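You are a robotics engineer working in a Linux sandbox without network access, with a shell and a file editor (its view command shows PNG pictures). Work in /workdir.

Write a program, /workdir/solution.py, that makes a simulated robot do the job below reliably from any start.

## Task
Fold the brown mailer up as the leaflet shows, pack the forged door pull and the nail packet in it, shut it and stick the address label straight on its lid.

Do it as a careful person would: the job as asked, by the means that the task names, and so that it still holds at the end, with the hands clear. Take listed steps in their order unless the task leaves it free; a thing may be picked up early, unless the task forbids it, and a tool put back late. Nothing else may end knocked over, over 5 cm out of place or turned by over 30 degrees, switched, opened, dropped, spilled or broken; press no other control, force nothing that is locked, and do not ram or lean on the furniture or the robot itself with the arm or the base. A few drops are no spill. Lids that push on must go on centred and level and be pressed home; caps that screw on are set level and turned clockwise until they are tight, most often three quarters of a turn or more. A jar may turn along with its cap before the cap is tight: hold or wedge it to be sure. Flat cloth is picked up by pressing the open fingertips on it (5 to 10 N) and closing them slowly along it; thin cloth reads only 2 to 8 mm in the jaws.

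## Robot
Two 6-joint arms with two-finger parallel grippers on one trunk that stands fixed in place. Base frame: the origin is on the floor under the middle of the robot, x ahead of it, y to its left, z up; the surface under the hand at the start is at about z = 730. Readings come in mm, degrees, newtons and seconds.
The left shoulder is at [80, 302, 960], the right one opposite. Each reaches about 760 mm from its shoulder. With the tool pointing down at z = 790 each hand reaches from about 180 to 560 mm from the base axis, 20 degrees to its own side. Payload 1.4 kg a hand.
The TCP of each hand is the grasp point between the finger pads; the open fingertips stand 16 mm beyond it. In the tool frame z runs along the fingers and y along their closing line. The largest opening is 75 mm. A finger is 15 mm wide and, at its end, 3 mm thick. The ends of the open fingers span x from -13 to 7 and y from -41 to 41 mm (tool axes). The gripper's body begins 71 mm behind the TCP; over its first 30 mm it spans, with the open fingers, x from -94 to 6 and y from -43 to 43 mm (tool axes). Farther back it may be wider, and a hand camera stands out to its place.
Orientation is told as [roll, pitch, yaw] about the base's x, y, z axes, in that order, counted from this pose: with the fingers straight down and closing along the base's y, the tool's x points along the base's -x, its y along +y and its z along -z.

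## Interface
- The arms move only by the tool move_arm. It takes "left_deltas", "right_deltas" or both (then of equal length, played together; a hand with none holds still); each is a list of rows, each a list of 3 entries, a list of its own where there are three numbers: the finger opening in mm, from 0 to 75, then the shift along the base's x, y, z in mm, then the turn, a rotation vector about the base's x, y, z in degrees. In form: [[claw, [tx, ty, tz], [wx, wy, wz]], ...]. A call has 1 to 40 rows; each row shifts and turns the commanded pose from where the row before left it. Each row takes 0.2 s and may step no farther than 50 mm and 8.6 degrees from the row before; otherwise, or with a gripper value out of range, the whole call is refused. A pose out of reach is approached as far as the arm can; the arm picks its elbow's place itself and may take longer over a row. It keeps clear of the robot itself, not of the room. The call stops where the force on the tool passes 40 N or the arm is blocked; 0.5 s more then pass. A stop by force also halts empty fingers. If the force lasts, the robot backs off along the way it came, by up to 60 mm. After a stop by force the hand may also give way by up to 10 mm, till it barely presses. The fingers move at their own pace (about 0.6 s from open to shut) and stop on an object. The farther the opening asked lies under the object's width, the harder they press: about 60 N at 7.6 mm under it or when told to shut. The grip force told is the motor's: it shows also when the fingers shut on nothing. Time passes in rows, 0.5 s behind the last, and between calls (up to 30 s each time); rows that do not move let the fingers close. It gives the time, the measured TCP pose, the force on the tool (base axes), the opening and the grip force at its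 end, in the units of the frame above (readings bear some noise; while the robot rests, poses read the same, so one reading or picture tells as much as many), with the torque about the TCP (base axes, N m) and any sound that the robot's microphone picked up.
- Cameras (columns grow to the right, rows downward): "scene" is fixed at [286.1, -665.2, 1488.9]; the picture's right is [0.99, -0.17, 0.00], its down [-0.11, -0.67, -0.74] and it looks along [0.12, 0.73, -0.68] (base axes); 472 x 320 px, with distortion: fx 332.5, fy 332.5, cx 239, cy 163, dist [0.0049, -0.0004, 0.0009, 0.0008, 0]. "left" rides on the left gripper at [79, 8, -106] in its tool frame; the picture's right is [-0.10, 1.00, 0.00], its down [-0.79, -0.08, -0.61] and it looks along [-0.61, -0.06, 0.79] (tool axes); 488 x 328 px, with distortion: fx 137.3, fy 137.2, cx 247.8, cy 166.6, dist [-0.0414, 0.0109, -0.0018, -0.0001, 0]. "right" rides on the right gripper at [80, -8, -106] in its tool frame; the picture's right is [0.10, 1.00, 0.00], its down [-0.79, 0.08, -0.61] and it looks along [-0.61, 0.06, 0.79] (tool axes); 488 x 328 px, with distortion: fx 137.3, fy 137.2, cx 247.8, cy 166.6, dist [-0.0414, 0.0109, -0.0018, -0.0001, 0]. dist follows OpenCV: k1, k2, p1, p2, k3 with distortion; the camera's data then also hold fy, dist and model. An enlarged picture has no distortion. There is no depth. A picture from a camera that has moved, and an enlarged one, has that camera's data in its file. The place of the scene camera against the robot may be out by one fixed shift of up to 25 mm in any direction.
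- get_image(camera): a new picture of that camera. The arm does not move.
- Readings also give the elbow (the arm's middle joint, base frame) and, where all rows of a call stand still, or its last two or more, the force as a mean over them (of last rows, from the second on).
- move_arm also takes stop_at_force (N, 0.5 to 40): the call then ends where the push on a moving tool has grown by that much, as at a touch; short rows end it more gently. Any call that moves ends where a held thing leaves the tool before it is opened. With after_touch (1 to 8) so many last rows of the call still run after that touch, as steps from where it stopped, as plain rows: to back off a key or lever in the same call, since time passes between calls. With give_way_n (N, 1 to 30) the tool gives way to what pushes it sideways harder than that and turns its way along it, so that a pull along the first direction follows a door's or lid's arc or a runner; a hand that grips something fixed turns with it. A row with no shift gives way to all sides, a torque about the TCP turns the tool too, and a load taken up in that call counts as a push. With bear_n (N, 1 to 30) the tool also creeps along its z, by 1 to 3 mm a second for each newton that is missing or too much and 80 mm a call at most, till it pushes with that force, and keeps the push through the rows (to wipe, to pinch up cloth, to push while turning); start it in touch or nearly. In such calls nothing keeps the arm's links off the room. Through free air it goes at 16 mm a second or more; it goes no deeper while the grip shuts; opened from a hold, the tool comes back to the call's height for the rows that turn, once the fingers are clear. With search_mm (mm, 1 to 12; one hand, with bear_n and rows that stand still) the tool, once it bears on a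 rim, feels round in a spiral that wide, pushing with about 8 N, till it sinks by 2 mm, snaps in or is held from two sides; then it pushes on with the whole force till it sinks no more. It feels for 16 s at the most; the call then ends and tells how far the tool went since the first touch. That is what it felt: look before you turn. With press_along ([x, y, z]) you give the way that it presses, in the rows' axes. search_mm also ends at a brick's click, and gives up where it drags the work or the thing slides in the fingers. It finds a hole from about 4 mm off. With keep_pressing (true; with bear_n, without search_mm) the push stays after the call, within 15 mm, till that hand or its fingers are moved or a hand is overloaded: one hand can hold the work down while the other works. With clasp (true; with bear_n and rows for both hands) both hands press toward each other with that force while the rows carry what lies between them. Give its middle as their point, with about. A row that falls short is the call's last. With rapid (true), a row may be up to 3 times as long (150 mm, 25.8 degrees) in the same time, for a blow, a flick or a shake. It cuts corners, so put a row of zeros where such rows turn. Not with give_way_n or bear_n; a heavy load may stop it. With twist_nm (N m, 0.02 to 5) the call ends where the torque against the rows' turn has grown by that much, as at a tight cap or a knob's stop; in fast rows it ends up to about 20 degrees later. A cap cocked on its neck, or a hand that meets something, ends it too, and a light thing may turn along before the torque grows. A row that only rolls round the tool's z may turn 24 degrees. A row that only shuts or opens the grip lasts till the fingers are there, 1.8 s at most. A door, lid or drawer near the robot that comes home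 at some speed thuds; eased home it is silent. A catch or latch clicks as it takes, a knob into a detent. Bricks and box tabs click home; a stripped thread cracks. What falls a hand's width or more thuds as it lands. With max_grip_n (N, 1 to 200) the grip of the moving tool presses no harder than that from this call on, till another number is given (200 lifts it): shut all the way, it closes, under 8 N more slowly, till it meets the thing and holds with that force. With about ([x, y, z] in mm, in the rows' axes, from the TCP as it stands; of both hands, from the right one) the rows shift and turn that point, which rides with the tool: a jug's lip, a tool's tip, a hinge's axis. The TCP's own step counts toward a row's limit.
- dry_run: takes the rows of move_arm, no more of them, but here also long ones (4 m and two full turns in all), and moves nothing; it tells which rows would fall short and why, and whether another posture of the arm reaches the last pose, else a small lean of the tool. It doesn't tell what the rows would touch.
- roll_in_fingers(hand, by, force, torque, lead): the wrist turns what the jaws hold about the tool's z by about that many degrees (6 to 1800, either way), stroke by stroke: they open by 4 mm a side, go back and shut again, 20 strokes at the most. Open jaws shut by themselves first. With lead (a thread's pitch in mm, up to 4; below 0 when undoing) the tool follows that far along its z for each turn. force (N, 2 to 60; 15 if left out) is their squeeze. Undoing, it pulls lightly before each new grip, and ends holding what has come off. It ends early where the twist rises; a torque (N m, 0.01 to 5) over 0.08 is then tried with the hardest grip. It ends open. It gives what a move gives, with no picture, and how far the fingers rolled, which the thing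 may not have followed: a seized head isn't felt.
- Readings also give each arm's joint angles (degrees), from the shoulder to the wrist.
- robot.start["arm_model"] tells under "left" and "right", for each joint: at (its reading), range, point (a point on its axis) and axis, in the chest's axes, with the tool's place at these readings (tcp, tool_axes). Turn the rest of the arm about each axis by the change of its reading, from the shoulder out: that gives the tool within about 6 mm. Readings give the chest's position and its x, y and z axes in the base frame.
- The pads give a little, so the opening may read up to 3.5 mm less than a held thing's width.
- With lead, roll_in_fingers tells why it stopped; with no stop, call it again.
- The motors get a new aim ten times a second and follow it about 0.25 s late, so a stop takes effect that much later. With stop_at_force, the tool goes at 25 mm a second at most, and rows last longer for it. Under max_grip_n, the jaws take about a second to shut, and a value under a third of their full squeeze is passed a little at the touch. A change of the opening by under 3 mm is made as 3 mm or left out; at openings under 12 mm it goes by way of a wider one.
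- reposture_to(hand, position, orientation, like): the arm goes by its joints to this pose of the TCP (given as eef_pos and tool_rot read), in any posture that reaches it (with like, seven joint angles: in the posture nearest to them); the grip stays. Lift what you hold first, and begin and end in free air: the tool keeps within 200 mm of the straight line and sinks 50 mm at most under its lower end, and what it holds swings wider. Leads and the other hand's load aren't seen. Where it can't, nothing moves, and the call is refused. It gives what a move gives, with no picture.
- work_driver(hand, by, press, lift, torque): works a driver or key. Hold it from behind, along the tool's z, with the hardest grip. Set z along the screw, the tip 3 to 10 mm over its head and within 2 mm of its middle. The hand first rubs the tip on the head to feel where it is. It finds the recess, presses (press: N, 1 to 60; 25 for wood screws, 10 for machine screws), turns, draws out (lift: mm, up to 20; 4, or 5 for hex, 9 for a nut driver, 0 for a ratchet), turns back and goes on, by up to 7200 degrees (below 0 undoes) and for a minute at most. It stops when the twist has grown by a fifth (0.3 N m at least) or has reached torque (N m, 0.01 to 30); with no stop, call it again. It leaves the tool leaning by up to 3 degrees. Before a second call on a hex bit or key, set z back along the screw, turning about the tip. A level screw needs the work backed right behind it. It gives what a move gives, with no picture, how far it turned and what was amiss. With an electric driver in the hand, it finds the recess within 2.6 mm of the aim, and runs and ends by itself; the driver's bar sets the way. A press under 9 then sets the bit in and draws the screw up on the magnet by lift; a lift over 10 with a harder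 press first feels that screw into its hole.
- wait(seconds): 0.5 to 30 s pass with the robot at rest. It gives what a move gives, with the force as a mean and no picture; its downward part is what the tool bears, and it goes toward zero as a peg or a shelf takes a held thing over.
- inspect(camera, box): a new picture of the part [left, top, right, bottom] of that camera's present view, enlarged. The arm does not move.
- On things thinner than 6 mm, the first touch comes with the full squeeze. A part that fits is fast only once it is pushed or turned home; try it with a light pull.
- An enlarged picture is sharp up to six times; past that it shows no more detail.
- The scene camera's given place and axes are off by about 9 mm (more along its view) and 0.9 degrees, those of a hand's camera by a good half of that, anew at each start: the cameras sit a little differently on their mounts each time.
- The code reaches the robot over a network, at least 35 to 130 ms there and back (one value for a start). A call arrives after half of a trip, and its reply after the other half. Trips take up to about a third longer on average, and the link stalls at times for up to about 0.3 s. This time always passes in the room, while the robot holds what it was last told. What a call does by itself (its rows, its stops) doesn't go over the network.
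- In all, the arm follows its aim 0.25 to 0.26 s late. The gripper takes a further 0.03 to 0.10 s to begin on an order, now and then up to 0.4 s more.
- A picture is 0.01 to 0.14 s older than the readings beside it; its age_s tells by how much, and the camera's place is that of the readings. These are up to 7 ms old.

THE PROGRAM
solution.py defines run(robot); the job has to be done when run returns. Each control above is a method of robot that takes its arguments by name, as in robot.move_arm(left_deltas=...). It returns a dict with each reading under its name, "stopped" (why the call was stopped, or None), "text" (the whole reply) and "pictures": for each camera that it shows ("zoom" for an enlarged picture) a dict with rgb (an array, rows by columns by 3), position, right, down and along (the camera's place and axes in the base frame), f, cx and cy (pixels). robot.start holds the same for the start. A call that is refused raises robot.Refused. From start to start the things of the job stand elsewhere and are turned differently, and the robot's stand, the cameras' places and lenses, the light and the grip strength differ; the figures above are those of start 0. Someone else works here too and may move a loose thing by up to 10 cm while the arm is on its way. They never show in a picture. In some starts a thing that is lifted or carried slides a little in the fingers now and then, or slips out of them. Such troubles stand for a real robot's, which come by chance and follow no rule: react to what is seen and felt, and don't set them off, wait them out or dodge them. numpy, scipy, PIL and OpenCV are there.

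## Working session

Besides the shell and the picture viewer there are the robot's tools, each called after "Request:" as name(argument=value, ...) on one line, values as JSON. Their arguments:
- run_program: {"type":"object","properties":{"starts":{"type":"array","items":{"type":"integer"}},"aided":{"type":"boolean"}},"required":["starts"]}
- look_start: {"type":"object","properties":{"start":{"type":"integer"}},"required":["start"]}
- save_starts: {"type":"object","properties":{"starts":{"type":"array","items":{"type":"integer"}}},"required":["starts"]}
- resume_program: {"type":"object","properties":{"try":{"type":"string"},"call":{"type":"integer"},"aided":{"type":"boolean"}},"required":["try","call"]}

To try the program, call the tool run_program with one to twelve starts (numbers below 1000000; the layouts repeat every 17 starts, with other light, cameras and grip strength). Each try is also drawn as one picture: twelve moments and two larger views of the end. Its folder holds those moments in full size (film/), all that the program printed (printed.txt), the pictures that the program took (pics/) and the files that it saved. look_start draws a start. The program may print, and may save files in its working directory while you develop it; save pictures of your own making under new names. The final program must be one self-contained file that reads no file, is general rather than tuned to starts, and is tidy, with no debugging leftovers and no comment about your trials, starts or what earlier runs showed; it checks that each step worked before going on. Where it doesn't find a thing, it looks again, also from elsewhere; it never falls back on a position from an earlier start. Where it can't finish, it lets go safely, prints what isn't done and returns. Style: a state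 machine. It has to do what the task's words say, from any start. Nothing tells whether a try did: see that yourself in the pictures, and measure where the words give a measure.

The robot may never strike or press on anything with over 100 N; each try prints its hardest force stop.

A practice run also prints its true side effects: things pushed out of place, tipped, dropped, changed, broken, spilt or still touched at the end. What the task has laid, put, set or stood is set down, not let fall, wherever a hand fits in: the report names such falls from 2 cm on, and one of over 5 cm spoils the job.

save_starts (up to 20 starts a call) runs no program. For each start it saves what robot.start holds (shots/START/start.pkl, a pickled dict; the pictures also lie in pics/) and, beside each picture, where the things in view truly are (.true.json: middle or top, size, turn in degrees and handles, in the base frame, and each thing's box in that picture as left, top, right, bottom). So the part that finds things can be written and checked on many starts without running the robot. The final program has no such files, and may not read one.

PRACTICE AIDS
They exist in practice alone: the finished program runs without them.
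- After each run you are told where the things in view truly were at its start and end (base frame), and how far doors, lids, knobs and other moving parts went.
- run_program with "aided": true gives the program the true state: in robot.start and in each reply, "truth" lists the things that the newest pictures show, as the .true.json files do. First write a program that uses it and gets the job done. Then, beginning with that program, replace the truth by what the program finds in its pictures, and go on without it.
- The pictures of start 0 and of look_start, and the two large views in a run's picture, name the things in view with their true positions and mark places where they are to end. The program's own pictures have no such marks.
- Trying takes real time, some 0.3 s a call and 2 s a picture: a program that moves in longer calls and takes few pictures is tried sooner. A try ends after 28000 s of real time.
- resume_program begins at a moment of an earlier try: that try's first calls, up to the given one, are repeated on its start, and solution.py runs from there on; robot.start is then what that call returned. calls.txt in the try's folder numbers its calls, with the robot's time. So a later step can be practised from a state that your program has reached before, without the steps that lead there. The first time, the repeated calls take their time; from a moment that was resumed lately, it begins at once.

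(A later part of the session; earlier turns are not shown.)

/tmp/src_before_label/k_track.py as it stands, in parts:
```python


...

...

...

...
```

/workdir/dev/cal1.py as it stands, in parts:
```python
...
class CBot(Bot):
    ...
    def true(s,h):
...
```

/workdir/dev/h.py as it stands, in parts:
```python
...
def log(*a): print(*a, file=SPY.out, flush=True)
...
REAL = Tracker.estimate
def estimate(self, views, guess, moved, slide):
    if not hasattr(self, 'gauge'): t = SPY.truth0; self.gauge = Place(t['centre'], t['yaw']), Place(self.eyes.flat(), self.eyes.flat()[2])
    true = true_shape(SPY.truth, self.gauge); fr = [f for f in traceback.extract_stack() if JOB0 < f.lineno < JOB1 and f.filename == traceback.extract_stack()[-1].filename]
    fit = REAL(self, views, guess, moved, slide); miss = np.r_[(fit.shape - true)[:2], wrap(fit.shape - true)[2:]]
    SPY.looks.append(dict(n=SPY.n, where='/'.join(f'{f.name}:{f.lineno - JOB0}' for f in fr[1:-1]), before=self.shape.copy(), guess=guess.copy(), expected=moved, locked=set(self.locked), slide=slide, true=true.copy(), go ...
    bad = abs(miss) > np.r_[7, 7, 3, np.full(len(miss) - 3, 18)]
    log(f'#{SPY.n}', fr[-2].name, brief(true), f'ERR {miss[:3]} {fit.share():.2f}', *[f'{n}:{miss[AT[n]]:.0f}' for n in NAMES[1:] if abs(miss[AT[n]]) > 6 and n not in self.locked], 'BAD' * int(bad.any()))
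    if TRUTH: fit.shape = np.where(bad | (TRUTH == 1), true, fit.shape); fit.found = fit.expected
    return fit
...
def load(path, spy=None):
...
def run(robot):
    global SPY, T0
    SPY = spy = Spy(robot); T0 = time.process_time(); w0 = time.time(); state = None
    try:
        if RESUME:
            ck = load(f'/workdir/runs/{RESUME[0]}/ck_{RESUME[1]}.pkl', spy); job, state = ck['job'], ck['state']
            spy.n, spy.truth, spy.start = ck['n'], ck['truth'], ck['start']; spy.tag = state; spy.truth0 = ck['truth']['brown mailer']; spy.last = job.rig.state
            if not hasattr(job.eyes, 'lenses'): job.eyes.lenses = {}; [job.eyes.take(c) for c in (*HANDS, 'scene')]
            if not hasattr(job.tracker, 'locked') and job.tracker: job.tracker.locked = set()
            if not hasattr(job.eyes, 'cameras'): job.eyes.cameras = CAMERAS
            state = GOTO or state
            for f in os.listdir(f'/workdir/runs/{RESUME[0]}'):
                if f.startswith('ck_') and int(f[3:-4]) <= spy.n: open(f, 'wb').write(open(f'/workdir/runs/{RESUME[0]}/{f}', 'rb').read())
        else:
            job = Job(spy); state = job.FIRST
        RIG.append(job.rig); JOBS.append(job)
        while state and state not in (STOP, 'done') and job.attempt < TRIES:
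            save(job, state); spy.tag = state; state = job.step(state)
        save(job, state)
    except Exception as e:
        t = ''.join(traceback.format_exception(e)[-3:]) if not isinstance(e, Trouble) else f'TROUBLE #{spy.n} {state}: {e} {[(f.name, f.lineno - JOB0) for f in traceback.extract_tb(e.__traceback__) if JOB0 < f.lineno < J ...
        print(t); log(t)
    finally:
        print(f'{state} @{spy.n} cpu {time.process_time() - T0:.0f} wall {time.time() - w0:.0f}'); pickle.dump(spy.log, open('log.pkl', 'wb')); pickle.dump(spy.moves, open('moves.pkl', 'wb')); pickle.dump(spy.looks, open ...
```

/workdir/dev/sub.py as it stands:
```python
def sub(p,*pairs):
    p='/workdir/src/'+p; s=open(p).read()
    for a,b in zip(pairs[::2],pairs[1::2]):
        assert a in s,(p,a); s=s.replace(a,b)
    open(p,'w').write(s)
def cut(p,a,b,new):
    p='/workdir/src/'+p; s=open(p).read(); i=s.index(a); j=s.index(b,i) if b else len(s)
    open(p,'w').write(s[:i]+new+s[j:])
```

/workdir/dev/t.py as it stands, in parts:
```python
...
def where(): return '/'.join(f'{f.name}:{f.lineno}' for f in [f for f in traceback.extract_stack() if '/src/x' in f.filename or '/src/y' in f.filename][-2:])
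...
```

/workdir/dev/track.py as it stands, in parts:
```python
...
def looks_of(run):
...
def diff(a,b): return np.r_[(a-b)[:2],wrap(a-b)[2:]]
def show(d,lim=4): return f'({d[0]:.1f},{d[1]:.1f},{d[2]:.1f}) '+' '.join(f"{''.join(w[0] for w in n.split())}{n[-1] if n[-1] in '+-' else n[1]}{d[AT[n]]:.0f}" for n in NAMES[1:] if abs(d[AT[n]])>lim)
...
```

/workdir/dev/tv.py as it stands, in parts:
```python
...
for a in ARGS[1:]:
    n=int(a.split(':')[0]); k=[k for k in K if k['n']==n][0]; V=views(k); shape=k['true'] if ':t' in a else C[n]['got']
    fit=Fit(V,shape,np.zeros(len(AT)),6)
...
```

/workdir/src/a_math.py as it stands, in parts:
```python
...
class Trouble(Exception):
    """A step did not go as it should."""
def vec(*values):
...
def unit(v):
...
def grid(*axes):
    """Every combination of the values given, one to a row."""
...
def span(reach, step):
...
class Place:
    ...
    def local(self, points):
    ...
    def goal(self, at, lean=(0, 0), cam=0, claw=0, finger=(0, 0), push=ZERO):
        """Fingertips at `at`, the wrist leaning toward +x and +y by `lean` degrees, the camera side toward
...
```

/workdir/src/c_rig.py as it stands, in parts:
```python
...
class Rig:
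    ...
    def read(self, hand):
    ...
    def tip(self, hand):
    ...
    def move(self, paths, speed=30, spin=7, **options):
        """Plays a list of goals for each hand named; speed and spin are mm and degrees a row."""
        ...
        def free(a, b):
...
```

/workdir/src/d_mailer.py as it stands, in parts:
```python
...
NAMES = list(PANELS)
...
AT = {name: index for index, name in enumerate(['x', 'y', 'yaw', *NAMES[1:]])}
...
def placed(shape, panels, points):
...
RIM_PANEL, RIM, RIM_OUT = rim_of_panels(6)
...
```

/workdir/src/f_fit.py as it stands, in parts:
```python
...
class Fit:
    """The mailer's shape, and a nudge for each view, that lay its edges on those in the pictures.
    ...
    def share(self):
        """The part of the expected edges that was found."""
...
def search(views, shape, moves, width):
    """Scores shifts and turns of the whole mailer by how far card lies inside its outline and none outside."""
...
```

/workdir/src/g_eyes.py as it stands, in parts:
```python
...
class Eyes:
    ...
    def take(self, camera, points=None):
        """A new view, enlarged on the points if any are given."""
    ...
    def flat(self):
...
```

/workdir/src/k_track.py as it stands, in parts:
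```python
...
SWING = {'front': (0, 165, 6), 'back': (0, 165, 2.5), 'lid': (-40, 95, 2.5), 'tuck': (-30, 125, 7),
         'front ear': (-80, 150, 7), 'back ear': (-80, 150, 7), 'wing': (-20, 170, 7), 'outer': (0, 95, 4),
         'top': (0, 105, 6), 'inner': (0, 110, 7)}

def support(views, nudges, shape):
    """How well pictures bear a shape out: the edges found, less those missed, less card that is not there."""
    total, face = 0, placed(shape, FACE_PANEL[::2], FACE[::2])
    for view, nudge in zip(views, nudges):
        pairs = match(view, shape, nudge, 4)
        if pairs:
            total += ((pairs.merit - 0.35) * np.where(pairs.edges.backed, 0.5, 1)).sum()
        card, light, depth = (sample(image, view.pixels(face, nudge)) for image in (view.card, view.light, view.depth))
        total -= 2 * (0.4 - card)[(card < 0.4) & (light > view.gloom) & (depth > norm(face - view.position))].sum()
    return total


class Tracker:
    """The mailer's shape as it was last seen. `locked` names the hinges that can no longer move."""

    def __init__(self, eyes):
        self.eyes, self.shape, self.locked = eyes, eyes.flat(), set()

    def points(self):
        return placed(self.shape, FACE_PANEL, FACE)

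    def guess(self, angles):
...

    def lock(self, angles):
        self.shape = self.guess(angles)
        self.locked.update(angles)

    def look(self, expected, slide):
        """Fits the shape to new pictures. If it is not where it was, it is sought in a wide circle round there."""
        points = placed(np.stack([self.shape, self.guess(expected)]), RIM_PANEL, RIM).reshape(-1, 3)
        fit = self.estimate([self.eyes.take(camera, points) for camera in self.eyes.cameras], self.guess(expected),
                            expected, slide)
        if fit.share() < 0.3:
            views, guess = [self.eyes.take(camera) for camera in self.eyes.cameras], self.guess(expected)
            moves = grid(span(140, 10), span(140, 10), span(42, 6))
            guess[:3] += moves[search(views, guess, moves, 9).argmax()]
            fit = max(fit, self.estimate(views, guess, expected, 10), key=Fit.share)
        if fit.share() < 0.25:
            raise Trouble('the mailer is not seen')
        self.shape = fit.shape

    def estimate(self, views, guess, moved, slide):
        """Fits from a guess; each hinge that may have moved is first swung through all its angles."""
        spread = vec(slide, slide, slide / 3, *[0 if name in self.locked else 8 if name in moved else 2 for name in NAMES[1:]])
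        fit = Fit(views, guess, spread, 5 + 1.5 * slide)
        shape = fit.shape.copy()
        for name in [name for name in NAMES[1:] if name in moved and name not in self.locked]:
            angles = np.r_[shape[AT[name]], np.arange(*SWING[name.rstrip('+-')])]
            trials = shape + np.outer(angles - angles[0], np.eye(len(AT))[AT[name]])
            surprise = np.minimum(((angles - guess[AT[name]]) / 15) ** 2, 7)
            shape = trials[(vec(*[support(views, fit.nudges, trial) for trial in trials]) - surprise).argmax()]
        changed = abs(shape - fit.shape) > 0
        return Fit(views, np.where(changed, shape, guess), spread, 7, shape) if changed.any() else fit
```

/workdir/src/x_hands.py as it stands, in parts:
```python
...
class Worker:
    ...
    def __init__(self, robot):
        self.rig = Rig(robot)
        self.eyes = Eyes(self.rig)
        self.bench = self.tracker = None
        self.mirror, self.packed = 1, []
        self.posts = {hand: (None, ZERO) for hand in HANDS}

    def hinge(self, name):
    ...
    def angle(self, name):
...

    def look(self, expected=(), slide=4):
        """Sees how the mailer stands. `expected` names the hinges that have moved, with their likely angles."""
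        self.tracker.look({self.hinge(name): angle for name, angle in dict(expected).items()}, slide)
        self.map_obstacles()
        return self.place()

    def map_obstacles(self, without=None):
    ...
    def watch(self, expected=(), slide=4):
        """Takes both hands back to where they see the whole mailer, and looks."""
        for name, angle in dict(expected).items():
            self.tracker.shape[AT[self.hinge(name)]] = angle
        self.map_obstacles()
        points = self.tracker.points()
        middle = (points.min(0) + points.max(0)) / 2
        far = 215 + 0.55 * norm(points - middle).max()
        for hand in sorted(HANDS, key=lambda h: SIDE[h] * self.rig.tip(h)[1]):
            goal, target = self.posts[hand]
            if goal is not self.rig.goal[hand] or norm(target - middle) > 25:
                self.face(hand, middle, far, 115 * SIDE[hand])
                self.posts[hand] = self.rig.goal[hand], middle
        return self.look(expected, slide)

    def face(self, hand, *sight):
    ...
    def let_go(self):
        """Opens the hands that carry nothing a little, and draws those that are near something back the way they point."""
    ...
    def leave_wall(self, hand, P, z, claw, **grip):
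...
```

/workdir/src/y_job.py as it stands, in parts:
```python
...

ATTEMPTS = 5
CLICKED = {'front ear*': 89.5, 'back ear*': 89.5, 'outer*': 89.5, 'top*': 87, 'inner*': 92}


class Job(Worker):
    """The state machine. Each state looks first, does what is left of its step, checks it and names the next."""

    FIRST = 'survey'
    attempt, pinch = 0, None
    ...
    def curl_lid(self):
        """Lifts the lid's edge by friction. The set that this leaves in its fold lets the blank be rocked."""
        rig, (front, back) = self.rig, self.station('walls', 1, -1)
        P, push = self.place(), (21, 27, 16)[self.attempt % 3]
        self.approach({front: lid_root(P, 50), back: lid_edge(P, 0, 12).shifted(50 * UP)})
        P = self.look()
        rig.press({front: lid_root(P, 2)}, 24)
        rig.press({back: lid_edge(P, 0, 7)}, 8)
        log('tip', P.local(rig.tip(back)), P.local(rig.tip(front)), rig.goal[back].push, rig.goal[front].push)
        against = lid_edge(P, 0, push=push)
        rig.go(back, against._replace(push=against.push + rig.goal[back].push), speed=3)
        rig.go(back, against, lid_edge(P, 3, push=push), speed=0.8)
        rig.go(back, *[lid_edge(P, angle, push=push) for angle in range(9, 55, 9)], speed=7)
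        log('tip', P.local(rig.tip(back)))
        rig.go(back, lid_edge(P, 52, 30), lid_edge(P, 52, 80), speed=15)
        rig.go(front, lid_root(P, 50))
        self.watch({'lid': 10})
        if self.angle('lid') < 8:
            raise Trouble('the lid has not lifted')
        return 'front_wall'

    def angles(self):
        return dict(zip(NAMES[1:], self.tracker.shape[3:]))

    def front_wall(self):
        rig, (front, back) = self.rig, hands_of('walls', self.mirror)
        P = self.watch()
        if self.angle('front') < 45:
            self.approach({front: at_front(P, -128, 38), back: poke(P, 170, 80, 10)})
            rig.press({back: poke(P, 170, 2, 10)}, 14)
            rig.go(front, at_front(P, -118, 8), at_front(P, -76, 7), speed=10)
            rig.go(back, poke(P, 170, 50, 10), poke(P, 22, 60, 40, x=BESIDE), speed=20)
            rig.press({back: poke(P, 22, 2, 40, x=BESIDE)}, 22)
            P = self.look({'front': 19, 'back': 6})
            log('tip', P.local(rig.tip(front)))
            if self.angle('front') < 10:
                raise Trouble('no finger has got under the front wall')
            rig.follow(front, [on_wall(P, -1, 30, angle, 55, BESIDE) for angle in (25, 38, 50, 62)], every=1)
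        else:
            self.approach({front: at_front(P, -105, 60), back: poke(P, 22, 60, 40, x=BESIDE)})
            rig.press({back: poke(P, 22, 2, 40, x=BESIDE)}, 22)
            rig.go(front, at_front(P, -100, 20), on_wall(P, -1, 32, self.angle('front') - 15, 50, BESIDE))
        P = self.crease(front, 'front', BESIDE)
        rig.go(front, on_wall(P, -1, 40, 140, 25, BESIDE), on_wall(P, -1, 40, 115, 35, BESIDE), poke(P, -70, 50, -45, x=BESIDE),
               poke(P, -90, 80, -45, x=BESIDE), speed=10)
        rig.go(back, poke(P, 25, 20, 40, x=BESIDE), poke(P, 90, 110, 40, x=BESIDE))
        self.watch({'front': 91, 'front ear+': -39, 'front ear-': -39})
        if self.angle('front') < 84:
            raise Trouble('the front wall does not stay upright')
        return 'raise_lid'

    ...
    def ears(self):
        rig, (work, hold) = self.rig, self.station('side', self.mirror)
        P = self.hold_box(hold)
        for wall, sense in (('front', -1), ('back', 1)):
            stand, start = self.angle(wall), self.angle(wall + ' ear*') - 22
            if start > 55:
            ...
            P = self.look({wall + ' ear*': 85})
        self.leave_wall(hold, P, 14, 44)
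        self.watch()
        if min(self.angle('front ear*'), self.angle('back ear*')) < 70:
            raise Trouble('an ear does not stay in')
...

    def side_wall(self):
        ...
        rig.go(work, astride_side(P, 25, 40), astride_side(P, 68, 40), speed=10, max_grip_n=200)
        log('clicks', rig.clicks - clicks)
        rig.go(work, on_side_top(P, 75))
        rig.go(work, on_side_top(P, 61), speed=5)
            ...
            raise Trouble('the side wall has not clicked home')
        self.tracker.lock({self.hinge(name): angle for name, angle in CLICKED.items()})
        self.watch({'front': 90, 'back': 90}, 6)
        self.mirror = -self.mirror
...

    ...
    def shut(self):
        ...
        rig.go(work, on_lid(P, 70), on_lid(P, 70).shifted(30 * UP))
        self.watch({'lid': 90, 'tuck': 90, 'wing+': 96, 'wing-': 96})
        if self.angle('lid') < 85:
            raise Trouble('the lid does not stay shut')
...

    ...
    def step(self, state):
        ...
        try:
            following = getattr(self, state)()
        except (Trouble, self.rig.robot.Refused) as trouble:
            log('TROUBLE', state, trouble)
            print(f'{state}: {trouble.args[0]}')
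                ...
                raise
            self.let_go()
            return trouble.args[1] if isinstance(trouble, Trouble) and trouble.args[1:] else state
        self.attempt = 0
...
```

```bash
cd /workdir && export OMP_NUM_THREADS=1 && sed -i "s/else C\[n\]\['got'\]/else C.get(n,k)['got']/" dev/tv.py && python3 dev/tv.py 081_start7 640 654 && python3 - <<'E'
import pickle,numpy as np
np.set_printoptions(precision=1,suppress=True,linewidth=200)
for k in pickle.load(open('/workdir/runs/081_start7/looks.pkl','rb')):
    if 600<k['n']<700: print(k['n'],k['where'],k['slide'],k['guess'][:7],k['got'][:7],k['true'][:7],k['tilt'])
E
```

```text
607 tuck:577/hold_box:456 4 [417.9  81.3 -89.9  90.   90.   -2.5   2.7] [419.9  82.3 -89.4 103.5  90.   -2.6   1.7] [418.7  82.8 -90.1  90.4  89.8  -2.    2.1] 0
623 tuck:589/watch:68 4 [419.9  82.3 -89.4 103.5  90.   -8.   55. ] [418.9  82.9 -89.4 103.5  89.6  -3.7  47.7] [419.7  83.8 -89.1  89.8  89.8  -3.   47.1] 0
626 shut:595/station:91/watch:68 4 [418.9  82.9 -89.4 103.5  89.6  -3.7  47.7] [419.   83.  -89.4 103.7  89.6  -3.7  47.7] [419.7  83.8 -89.1  89.8  89.8  -3.   47.1] 0
640 shut:595/station:91/watch:68 10 [380.   40.  -90.  103.7  89.6  -3.7  47.7] [395.3  43.9 -90.1 100.8  90.3  -2.2  50.2] [404.6  44.8 -87.1  90.7  89.8   1.3  56.1] 0
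654 shut:595/station:91/watch:68 10 [380.   40.  -90.  100.8  90.3  -2.2  50.2] [384.3  40.7 -89.8 100.8  90.7  -2.   49.9] [402.6  40.8 -89.1  90.7  89.8  -0.9  55.9] 0
663 shut:601 4 [402.6  40.7 -89.8 100.8  90.7  52.   72. ] [401.3  40.8 -89.5 101.1  92.7  46.8  75. ] [402.6  40.8 -89.1  90.6  91.5  49.2  73.5] 0
672 shut:605 4 [401.3  40.8 -89.5 101.1  92.7  61.   86. ] [403.9  40.9 -89.3 100.9  92.   57.5  92.9] [402.6  41.8 -89.1  90.6  91.5  58.3  91.3] 0
678 shut:607 4 [403.9  40.9 -89.3 100.9  92.   63.   99. ] [404.8  40.2 -89.6 101.   91.5  61.5 102.1] [402.6  41.8 -89.1  90.6  91.5  61.5 100.3] 0
688 shut:614/watch:68 4 [404.8  40.2 -89.6 101.   91.5  90.   90. ] [405.1  39.5 -88.9 101.   94.9  88.2  89.5] [401.6  39.8 -89.1  89.1  91.5  91.2  88.3] 0
```

View /workdir/v/m.png

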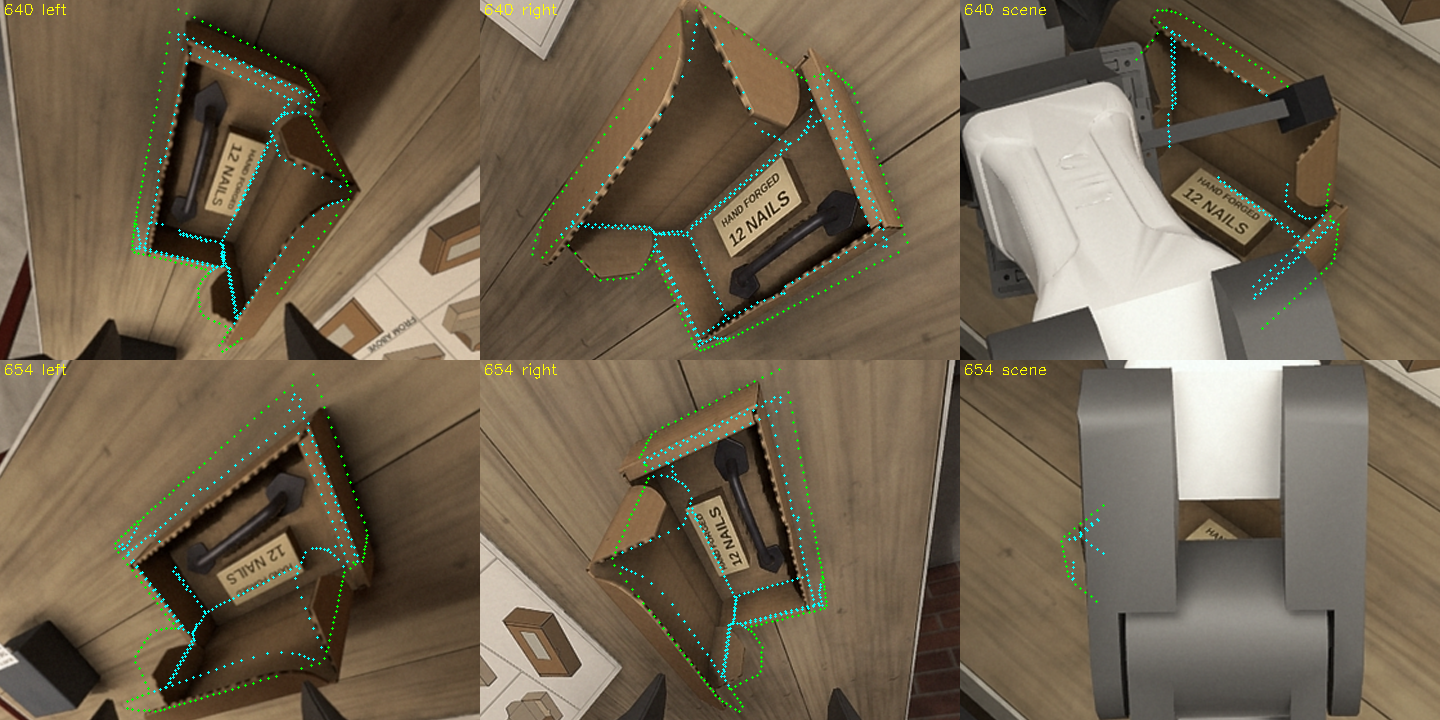

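```bash
cd /workdir && export OMP_NUM_THREADS=1 && python3 - <<'E'
exec(open('/workdir/dev/sub.py').read())
s = open('src/k_track.py').read()
s = s[:s.index('    def lock(self')] + '''    def lock(self, angles):
        self.shape = self.guess(angles)
        self.locked.update(angles)

    def look(self, expected, slide, clear):
        """Fits the shape to new pictures. Only with a clear view are hinges swung through all their angles.
        If little is found, the mailer is sought in a wide circle."""
        guess = self.guess(expected)
        points = placed(np.stack([self.shape, guess]), RIM_PANEL, RIM).reshape(-1, 3)
        fit = self.estimate([self.eyes.take(camera, points) for camera in self.eyes.cameras], guess, expected, slide, clear)
        if fit.share() < 0.3:
            views = [self.eyes.take(camera) for camera in self.eyes.cameras]
            guess = sought(views, guess, grid(span(140, 10), span(140, 10), span(42, 6)), 9)
            fit = max(fit, self.estimate(views, guess, expected, 10, clear), key=Fit.share)
        if fit.share() < 0.25:
            raise Trouble('the mailer is not seen')
        self.shape = fit.shape

    def estimate(self, views, guess, moved, slide, clear):
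        """The best of a fit from the guess and, if that is poor, of one from a place nearby and one with all hinges free."""
        fit = self.refine(views, guess, moved, slide, clear)
        if clear and fit.share() < GOOD_SHARE:
            nearby = sought(views, guess, grid(span(36, 4), span(36, 4), span(12, 3)), 5)
            fit = max(fit, self.refine(views, nearby, moved, 4, clear), key=Fit.share)
        if clear and fit.share() < GOOD_SHARE:
            fit = max(fit, self.refine(views, fit.shape, NAMES, 4, clear), key=Fit.share)
        return fit

    def refine(self, views, guess, moved, slide, swing):
        spread = vec(slide, slide, slide / 3, *[0 if name in self.locked else 8 if name in moved else 2 for name in NAMES[1:]])
        fit = Fit(views, guess, spread, 5 + 1.5 * slide)
        shape = fit.shape.copy()
        for name in [name for name in NAMES[1:] if swing and name in moved and name not in self.locked]:
            angles = np.r_[shape[AT[name]], np.arange(*SWING[name.rstrip('+-')])]
            trials = shape + np.outer(angles - angles[0], np.eye(len(AT))[AT[name]])
            surprise = np.minimum(((angles - guess[AT[name]]) / 15) ** 2, 7)
            shape = trials[(vec(*[support(views, fit.nudges, trial) for trial in trials]) - surprise).argmax()]
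        changed = abs(shape - fit.shape) > 0
        return Fit(views, np.where(changed, shape, guess), spread, 7, shape) if changed.any() else fit
'''
s = s.replace('class Tracker:', '''def sought(views, shape, moves, width):
    """The shape, shifted and turned by that one of these moves which suits the pictures best."""
    return shape + np.r_[moves[search(views, shape, moves, width).argmax()], np.zeros(len(shape) - 3)]


class Tracker:''').replace("\n\n\ndef support", "\nGOOD_SHARE = 0.6\n\n\ndef support")
open('src/k_track.py', 'w').write(s)
E
cat > dev/t5.py <<'E'
"""single-look tests on a run's logged looks: python3 dev/t5.py MODE RUN.."""
import sys; ARGS = sys.argv[1:]; sys.argv = sys.argv[:1]
exec(open('/workdir/dev/track.py').read())
mode = ARGS[0]; rng = np.random.default_rng(0)
for run in ARGS[1:]:
    K, views, eyes = looks_of(run); T = Tracker(eyes); out = []; shares = []; t0 = time.time()
    for k in K:
        clear = 'watch' in k['where']; T.locked = set(k['locked']); true = k['true'].copy()
        for n in T.locked: true[AT[n]] = CLICKED.get(n[:-1] + '*', true[AT[n]])
        if T.locked: T.locked |= {'front', 'back'}
        if (mode == 'work') == clear or (mode != 'work' and k['n'] % 2): continue
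        guess, moved = true.copy(), k['expected']
        if mode == 'work':
            guess[:3] = k['guess'][:3]
            for n in moved: guess[AT[n]] = moved[n]
        if mode == 'all': moved = NAMES
        if mode == 'shift': guess[:3] += np.r_[25 * unit(rng.normal(size=2)), rng.normal() * 4]
        fit = T.estimate(views(k), guess, moved, 10 if mode == 'shift' else k['slide'], clear); d = diff(fit.shape, true); shares.append(fit.share())
        if (abs(d) > np.r_[4.5, 4.5, 2, np.full(len(d) - 3, 12)]).any(): out.append(f"{k['n']} {k['where'].split('/')[0]} {show(d, 8)} {fit.share():.2f}")
    print(run, len(shares), f'{(time.time() - t0) / len(shares):.1f}s', np.percentile(shares, [0, 10, 50]) * 100, '; '.join(out), flush=True)
E
R="081_start3 081_start5 081_start7 081_start12"; (echo work; python3 dev/t5.py work $R; echo all; python3 dev/t5.py all $R) > /tmp/a.txt 2>&1 & (echo shift; python3 dev/t5.py shift $R) > /tmp/b.txt 2>&1; wait; cat /tmp/a.txt /tmp/b.txt
```

```text
Still running in the background as job /tmp/bash_jobs.1000/5520a77761ab (pid 11571).
```

```bash
cd /workdir && python3 - <<'E'
exec(open('/workdir/dev/sub.py').read())
sub('x_hands.py', '''    def look(self, expected=(), slide=4):
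        """Sees how the mailer stands. `expected` names the hinges that have moved, with their likely angles."""
        self.tracker.look({self.hinge(name): angle for name, angle in dict(expected).items()}, slide)
''', '''    def sided(self, angles):
        return {self.hinge(name): angle for name, angle in dict(angles).items()}

    def look(self, expected=(), slide=4, clear=False):
        """Sees how the mailer stands. `expected` names the hinges that have moved, with their likely angles."""
        self.tracker.look(self.sided(expected), slide, clear)
''', '''        for name, angle in dict(expected).items():
            self.tracker.shape[AT[self.hinge(name)]] = angle
        self.map_obstacles()
''', '''        self.tracker.shape = self.tracker.guess(self.sided(expected))
        self.map_obstacles()
''', "        return self.look(expected, slide)\n", '''        if self.unsure:
            expected, slide, self.unsure = dict(zip(NAMES[1:], self.tracker.shape[3:])), 10, False
        return self.look(expected, slide, clear=True)
''', "self.mirror, self.packed = 1, []", "self.mirror, self.packed, self.unsure = 1, [], False")
sub('y_job.py', '''    def angles(self):
        return dict(zip(NAMES[1:], self.tracker.shape[3:]))

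''', '', '''            log('tip', P.local(rig.tip(front)))
            if self.angle('front') < 10:
                raise Trouble('no finger has got under the front wall')
''', '', '''        log('tip', P.local(rig.tip(back)), P.local(rig.tip(front)), rig.goal[back].push, rig.goal[front].push)
''', '', '''        log('tip', P.local(rig.tip(back)))
''', '', '''        if self.angle('front') < 84:
''', '''        if self.angle('front') < 15:
            raise Trouble('no finger has got under the front wall', 'curl_lid')
        if self.angle('front') < 84:
''', '''        self.leave_wall(hold, P, 14, 44)
        self.watch()
''', '''        self.leave_wall(hold, P, 14, 44)
        self.watch({'back': 87, 'front ear*': 87, 'back ear*': 83})
''', "self.tracker.lock({self.hinge(name): angle for name, angle in CLICKED.items()})\n        self.watch({'front': 90, 'back': 90}, 6)", "self.tracker.lock(self.sided(CLICKED))",
"CLICKED = {'front ear*'", "CLICKED = {'front': 90.5, 'back': 89.5, 'front ear*'",
"""        self.watch({'lid': 90, 'tuck': 90, 'wing+': 96, 'wing-': 96})
""", """        self.tracker.shape = self.tracker.guess({'tuck': 89, 'wing+': 96, 'wing-': 96})
        self.watch({'lid': 90})
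""", "            self.let_go()\n", "            self.unsure = True\n            self.let_go()\n", "        log('clicks', rig.clicks - clicks)\n", "")
sub('../dev/h.py', "def estimate(self, views, guess, moved, slide):", "def estimate(self, views, guess, moved, slide, clear):", "REAL(self, views, guess, moved, slide)", "REAL(self, views, guess, moved, slide, clear)",
 "    bad = abs(miss) >", "    miss[[AT[n] for n in self.locked]] = 0; bad = abs(miss) >", "            if not hasattr(job.eyes, 'cameras')", "            if not hasattr(job, 'unsure'): job.unsure = False\n            if not hasattr(job.eyes, 'cameras')")
E
sleep 420; cat /tmp/a.txt /tmp/b.txt
```

```text
work
081_start3 25 0.3s [33.9 61.2 70.4] 172 front_wall:374 (1.1,2.4,1.2) fr16 0.34
081_start5 27 0.3s [59.3 63.4 73. ] 
081_start7 25 0.2s [44.3 58.9 69.1] 
081_start12 17 0.2s [52.4 55.4 72.3] 
all
081_start3 16 10.9s [60.3 64.9 72.1] 94 curl_lid:343 (-2.6,0.0,-0.2) o-44 i-39 0.61; 128 curl_lid:343 (0.8,-1.2,0.6) i-44 0.69; 156 front_wall:367 (-0.1,0.4,0.5) w--8 t-36 i-49 0.60; 206 front_wall:387 (0.3,0.2,0.6) i-41 0.74; 228 raise_lid:420 (0.8,-0.6,0.1) t-44 i-57 0.74; 284 back_wall:445 (0.5,-0.2,0.5) t-32 i-49 0.75
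081_start5 20 7.2s [66.4 73.9 77.4] 
081_start7 17 6.8s [69.6 70.2 73.8] 142 front_wall:387 (-1.7,0.4,0.4) i-18 0.75
081_start12 21 6.9s [63.1 65.8 69.8] 92 curl_lid:343 (-0.0,-0.8,-0.2) w-114 0.70
shift
081_start3 16 2.3s [61.2 63.6 71. ] 
081_start5 20 1.4s [68.1 72.1 76.5] 
081_start7 17 2.1s [69.4 69.7 73.1] 688 shut:614 (1.3,-0.7,0.3) w+12 0.70
081_start12 21 0.9s [61.5 65.4 69.7] 
```

```bash
cd /workdir && export OMP_NUM_THREADS=1 && python3 - <<'E'
exec(open('/workdir/dev/sub.py').read())
sub('k_track.py', '''`locked` names the hinges that can no longer move."""''', '''`locked` names the hinges that can no longer move, and `in_play`
    those that the work in hand may move."""''', "self.eyes, self.shape, self.locked = eyes, eyes.flat(), set()", "self.eyes, self.shape, self.locked, self.in_play = eyes, eyes.flat(), set(), []",
"fit.shape, NAMES, 4, clear", "fit.shape, self.in_play, 4, clear", "and one with all hinges free.", "and one with more hinges free.")
sub('x_hands.py', "dict(zip(NAMES[1:], self.tracker.shape[3:])), 10, False", "{name: self.angle(name) for name in self.tracker.in_play}, 10, False")
sub('y_job.py', "ATTEMPTS = 5\n", """ATTEMPTS = 5
# The hinges that each state may move; * stands for the side that is worked on.
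IN_PLAY = {'curl_lid': ('lid', 'tuck'), 'front_wall': ('front', 'lid', 'front ear+', 'front ear-'),
           'raise_lid': ('back', 'lid', 'tuck'), 'back_wall': ('front', 'back', 'lid', 'back ear+', 'back ear-'),
           'ears': ('front', 'back', 'front ear*', 'back ear*'),
           'side_wall': ('front', 'back', 'front ear*', 'back ear*', 'outer*', 'top*', 'inner*'),
           'pack': ('lid',), 'wing': ('lid', 'wing*'), 'tuck': ('lid', 'tuck'), 'shut': ('lid', 'tuck')}
""", """        try:
            following = getattr(self, state)()
""", """        if self.tracker:
            self.tracker.in_play = [self.hinge(name) for name in IN_PLAY.get(state, ())]
        try:
            following = getattr(self, state)()
""")
E
TRUTH=0 ./b
```

```text
(no output)
```

Request:
run_program(starts=[0,1,2,4,6,8,11,13,14,15,16,12], aided=true)

```text
start 0: the program ran to its end; ended at 1540 s after 820 calls; force stops 0; side effects: none; picture: runs/083_start0/film.png
truly, at the start (base frame, mm): brown mailer middle [461.0, 122.0, 731.0], turned -144.0 degrees; forged door pull middle [532.0, 425.0, 744.0], turned -133.0 degrees; brown mailer inside top [463.0, 119.0, 733.0], turned -144.0 degrees; nail packet middle [419.0, 307.0, 739.0], turned 31.0 degrees; address label middle [386.0, -305.0, 805.0], turned -126.0 degrees; brown mailer right inner wall middle [322.0, 22.0, 731.0], turned to 0.0 degrees (shut 90.0, open 0.0); brown mailer right wall top middle [345.0, 39.0, 731.0], turned to 0.0 degrees (shut 90.0, open 0.0); brown mailer right outer wall middle [369.0, 56.0, 731.0], turned to -0.0 degrees (shut 90.0, open 0.0); brown mailer right back ear middle [419.0, -4.0, 731.0], turned to 0.0 degrees (shut 90.0, open 0.0); brown mailer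 front wall middle [415.0, 187.0, 731.0], turned to 0.0 degrees (shut 90.0, open 0.0); brown mailer left front ear middle [503.0, 249.0, 731.0], turned to -0.0 degrees (shut 90.0, open 0.0); brown mailer right front ear middle [327.0, 122.0, 731.0], turned to -0.0 degrees (shut 90.0, open 0.0); brown mailer right lid wing middle [477.0, -62.0, 731.0], turned to 0.0 degrees (shut 90.0, open 0.0); brown mailer left outer wall middle [553.0, 189.0, 731.0], turned to -0.0 degrees (shut 90.0, open 0.0); brown mailer left wall top middle [577.0, 206.0, 731.0], turned to 0.0 degrees (shut 90.0, open 0.0); brown mailer back wall middle [508.0, 58.0, 731.0], turned to -0.0 degrees (shut 90.0, open 0.0)
truly, at the end (base frame, mm): brown mailer middle [439.0, 51.0, 731.0], turned -88.0 degrees; forged door pull middle [415.0, 50.0, 747.0], turned 91.0 degrees; brown mailer inside top [443.0, 51.0, 733.0], turned -88.0 degrees; nail packet middle [455.0, 52.0, 742.0], turned -90.0 degrees; address label middle [386.0, -305.0, 805.0], turned -126.0 degrees; brown mailer tuck flap middle [386.0, 49.0, 838.0], turned to 51.4 degrees (shut 90.0, open 0.0); brown mailer front wall middle [385.0, 49.0, 757.0], turned to 90.7 degrees (shut 90.0, open 0.0); brown mailer lid middle [449.0, 51.0, 813.0], turned to 52.9 degrees (shut 90.0, open 0.0); brown mailer right lid wing middle [440.0, -24.0, 799.0], turned to 96.1 degrees (shut 90.0, open 0.0); brown mailer right front ear middle [411.0, -35.0, 755.0], turned to 89.5 degrees (shut 90.0, open 0.0); brown mailer right wall top middle [441.0, -34.0, 783.0], turned to 80.7 degrees (shut 90.0, open 0.0); brown mailer left lid wing middle [435.0, 127.0, 799.0], turned to 94.3 degrees (shut 90.0, open 0.0); brown mailer right inner wall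 middle [441.0, -30.0, 759.0], turned to 98.4 degrees (shut 90.0, open 0.0); brown mailer right outer wall middle [441.0, -37.0, 757.0], turned to 89.5 degrees (shut 90.0, open 0.0); brown mailer left wall top middle [436.0, 136.0, 783.0], turned to 84.3 degrees (shut 90.0, open 0.0); brown mailer left outer wall middle [436.0, 140.0, 757.0], turned to 89.5 degrees (shut 90.0, open 0.0)
truly, parts that move: brown mailer right inner wall turns from 90 (shut) to 0 (open) degrees: 0 at the start, 0 to 109.3 on the way, 98.4 at the end; brown mailer right wall top turns from 90 (shut) to 0 (open) degrees: 0 at the start, -0.1 to 98.7 on the way, 80.7 at the end; brown mailer right outer wall turns from 90 (shut) to 0 (open) degrees: -0 at the start, -0 to 90.5 on the way, 89.5 at the end; brown mailer right back ear turns from 90 (shut) to 0 (open) degrees: 0 at the start, -53.3 to 137.9 on the way, 89.5 at the end; brown mailer front wall turns from 90 (shut) to 0 (open) degrees: 0 at the start, 0 to 159.3 on the way, 90.7 at the end; brown mailer left front ear turns from 90 (shut) to 0 (open) degrees: -0 at the start, -73.7 to 148.4 on the way, 89.5 at the end; brown mailer right front ear turns from 90 (shut) to 0 (open) degrees: -0 at the start, -73.7 to 147.3 on the way, 89.5 at the end; brown mailer right lid wing turns from 90 (shut) to 0 (open) degrees: 0 at the start, 0 to 165.3 on the way, 96.1 at the end
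shut: the lid does not stay shut
shut: the lid does not stay shut
shut: the lid does not stay shut
shut: the front wall is not in the jaws
shut: no free way for the right hand
TROUBLE #820 shut: no free way for the right hand [('step', 717), ('shut', 597), ('station', 95), ('watch', 68), ('face', 80)]
shut @820 cpu 252 wall 2310

start 1: the program ran to its end; ended at 1441 s after 769 calls; force stops 0; side effects: none; picture: runs/083_start1/film.png
truly, at the start (base frame, mm): brown mailer middle [318.0, 23.0, 731.0], turned -88.0 degrees; forged door pull middle [439.0, 331.0, 744.0], turned 76.0 degrees; brown mailer inside top [322.0, 23.0, 733.0], turned -88.0 degrees; nail packet middle [279.0, 331.0, 739.0], turned -167.0 degrees; address label middle [395.0, -313.0, 805.0], turned -60.0 degrees; brown mailer front wall middle [238.0, 21.0, 731.0], turned to 0.0 degrees (shut 90.0, open 0.0); brown mailer right front ear middle [243.0, -88.0, 731.0], turned to -0.0 degrees (shut 90.0, open 0.0); brown mailer right outer wall middle [321.0, -91.0, 731.0], turned to -0.0 degrees (shut 90.0, open 0.0); brown mailer right wall top middle [322.0, -119.0, 731.0], turned to 0.0 degrees (shut 90.0, open 0.0); brown mailer right inner wall middle [323.0, -148.0, 731.0], turned to 0.0 degrees (shut 90.0, open 0.0); brown mailer right back ear middle [399.0, -82.0, 731.0], turned to 0.0 degrees (shut 90.0, open 0.0); brown mailer back wall middle [397.0, 26.0, 731.0], turned to -0.0 degrees (shut 90.0, open 0.0); brown mailer left inner wall middle [312.0, 194.0, 731.0], turned to 0.0 degrees (shut 90.0, open 0.0); brown mailer left front ear middle [236.0, 129.0, 731.0], turned to -0.0 degrees (shut 90.0, open 0.0); brown mailer left wall top middle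 [313.0, 166.0, 731.0], turned to 0.0 degrees (shut 90.0, open 0.0); brown mailer left outer wall middle [314.0, 137.0, 731.0], turned to -0.0 degrees (shut 90.0, open 0.0)
truly, at the end (base frame, mm): brown mailer middle [372.0, 42.0, 731.0], turned -91.0 degrees; brown mailer inside top [376.0, 42.0, 733.0], turned -91.0 degrees; address label middle [375.0, 43.0, 782.0], turned -90.0 degrees; brown mailer lid middle [372.0, 42.0, 780.0], turned to 91.5 degrees (shut 90.0, open 0.0); brown mailer front wall middle [317.0, 43.0, 757.0], turned to 89.4 degrees (shut 90.0, open 0.0); brown mailer tuck flap middle [320.0, 43.0, 756.0], turned to 88.0 degrees (shut 90.0, open 0.0); brown mailer left wall top middle [373.0, 127.0, 783.0], turned to 80.7 degrees (shut 90.0, open 0.0); brown mailer right wall top middle [370.0, -43.0, 783.0], turned to 85.6 degrees (shut 90.0, open 0.0); brown mailer left lid wing middle [373.0, 117.0, 762.0], turned to 96.2 degrees (shut 90.0, open 0.0); brown mailer right lid wing middle [371.0, -33.0, 762.0], turned to 97.5 degrees (shut 90.0, open 0.0); brown mailer left front ear middle [342.0, 128.0, 756.0], turned to 89.5 degrees (shut 90.0, open 0.0); brown mailer left inner wall middle [373.0, 123.0, 759.0], turned to 98.4 degrees (shut 90.0, open 0.0); brown mailer right inner wall middle [371.0, -39.0, 758.0], turned to 93.6 degrees (shut 90.0, open 0.0); brown mailer back wall middle [425.0, 41.0, 757.0], turned to 91.0 degrees (shut 90.0, open 0.0); brown mailer left outer wall middle [373.0, 131.0, 757.0], turned to 89.5 degrees (shut 90.0, open 0.0); brown mailer right outer wall middle [370.0, -46.0, 757.0], turned to 89.5 degrees (shut 90.0, open 0.0)
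truly, parts that move: brown mailer front wall turns from 90 (shut) to 0 (open) degrees: 0 at the start, 0 to 159.1 on the way, 89.4 at the end; brown mailer right front ear turns from 90 (shut) to 0 (open) degrees: -0 at the start, -73 to 145.3 on the way, 89.5 at the end; brown mailer right outer wall turns from 90 (shut) to 0 (open) degrees: -0 at the start, -0.1 to 90.5 on the way, 89.5 at the end; brown mailer right wall top turns from 90 (shut) to 0 (open) degrees: 0 at the start, -0.2 to 99.5 on the way, 85.6 at the end; brown mailer right inner wall turns from 90 (shut) to 0 (open) degrees: 0 at the start, 0 to 110.8 on the way, 93.6 at the end; brown mailer right back ear turns from 90 (shut) to 0 (open) degrees: 0 at the start, -60.4 to 138.9 on the way, 89.5 at the end; brown mailer back wall turns from 90 (shut) to 0 (open) degrees: -0 at the start, -0.3 to 156.7 on the way, 91 at the end; brown mailer left inner wall turns from 90 (shut) to 0 (open) degrees: 0 at the start, 0 to 108.8 on the way, 98.4 at the end
done @769 cpu 216 wall 2258

start 2: the program ran to its end; ended at 1654 s after 883 calls; force stops 0; side effects: pc box flap is still touched; picture: runs/083_start2/film.png
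truly, at the start (base frame, mm): brown mailer middle [252.0, -10.0, 731.0], turned -93.0 degrees; forged door pull middle [330.0, 336.0, 744.0], turned -174.0 degrees; brown mailer inside top [256.0, -10.0, 733.0], turned -93.0 degrees; nail packet middle [375.0, 252.0, 739.0], turned 37.0 degrees; address label middle [425.0, -362.0, 805.0], turned -61.0 degrees; brown mailer right back ear middle [324.0, -122.0, 731.0], turned to 0.0 degrees (shut 90.0, open 0.0); brown mailer back wall middle [331.0, -14.0, 731.0], turned to -0.0 degrees (shut 90.0, open 0.0); brown mailer right lid wing middle [405.0, -113.0, 731.0], turned to 0.0 degrees (shut 90.0, open 0.0); brown mailer right outer wall middle [246.0, -123.0, 731.0], turned to -0.0 degrees (shut 90.0, open 0.0); brown mailer right wall top middle [245.0, -152.0, 731.0], turned to 0.0 degrees (shut 90.0, open 0.0); brown mailer lid middle [409.0, -17.0, 731.0], turned to -0.0 degrees (shut 90.0, open 0.0); brown mailer right inner wall middle [243.0, -181.0, 731.0], turned to 0.0 degrees (shut 90.0, open 0.0); brown mailer left inner wall middle [260.0, 161.0, 731.0], turned to 0.0 degrees (shut 90.0, open 0.0); brown mailer left wall top middle [259.0, 133.0, 731.0], turned to 0.0 degrees (shut 90.0, open 0.0); brown mailer left back ear middle [335.0, 95.0, 731.0], turned to 0.0 degrees (shut 90.0, open 0.0); brown mailer left outer wall middle [257.0, 104.0, 731.0], turned to -0.0 degrees (shut 90.0, open 0.0)
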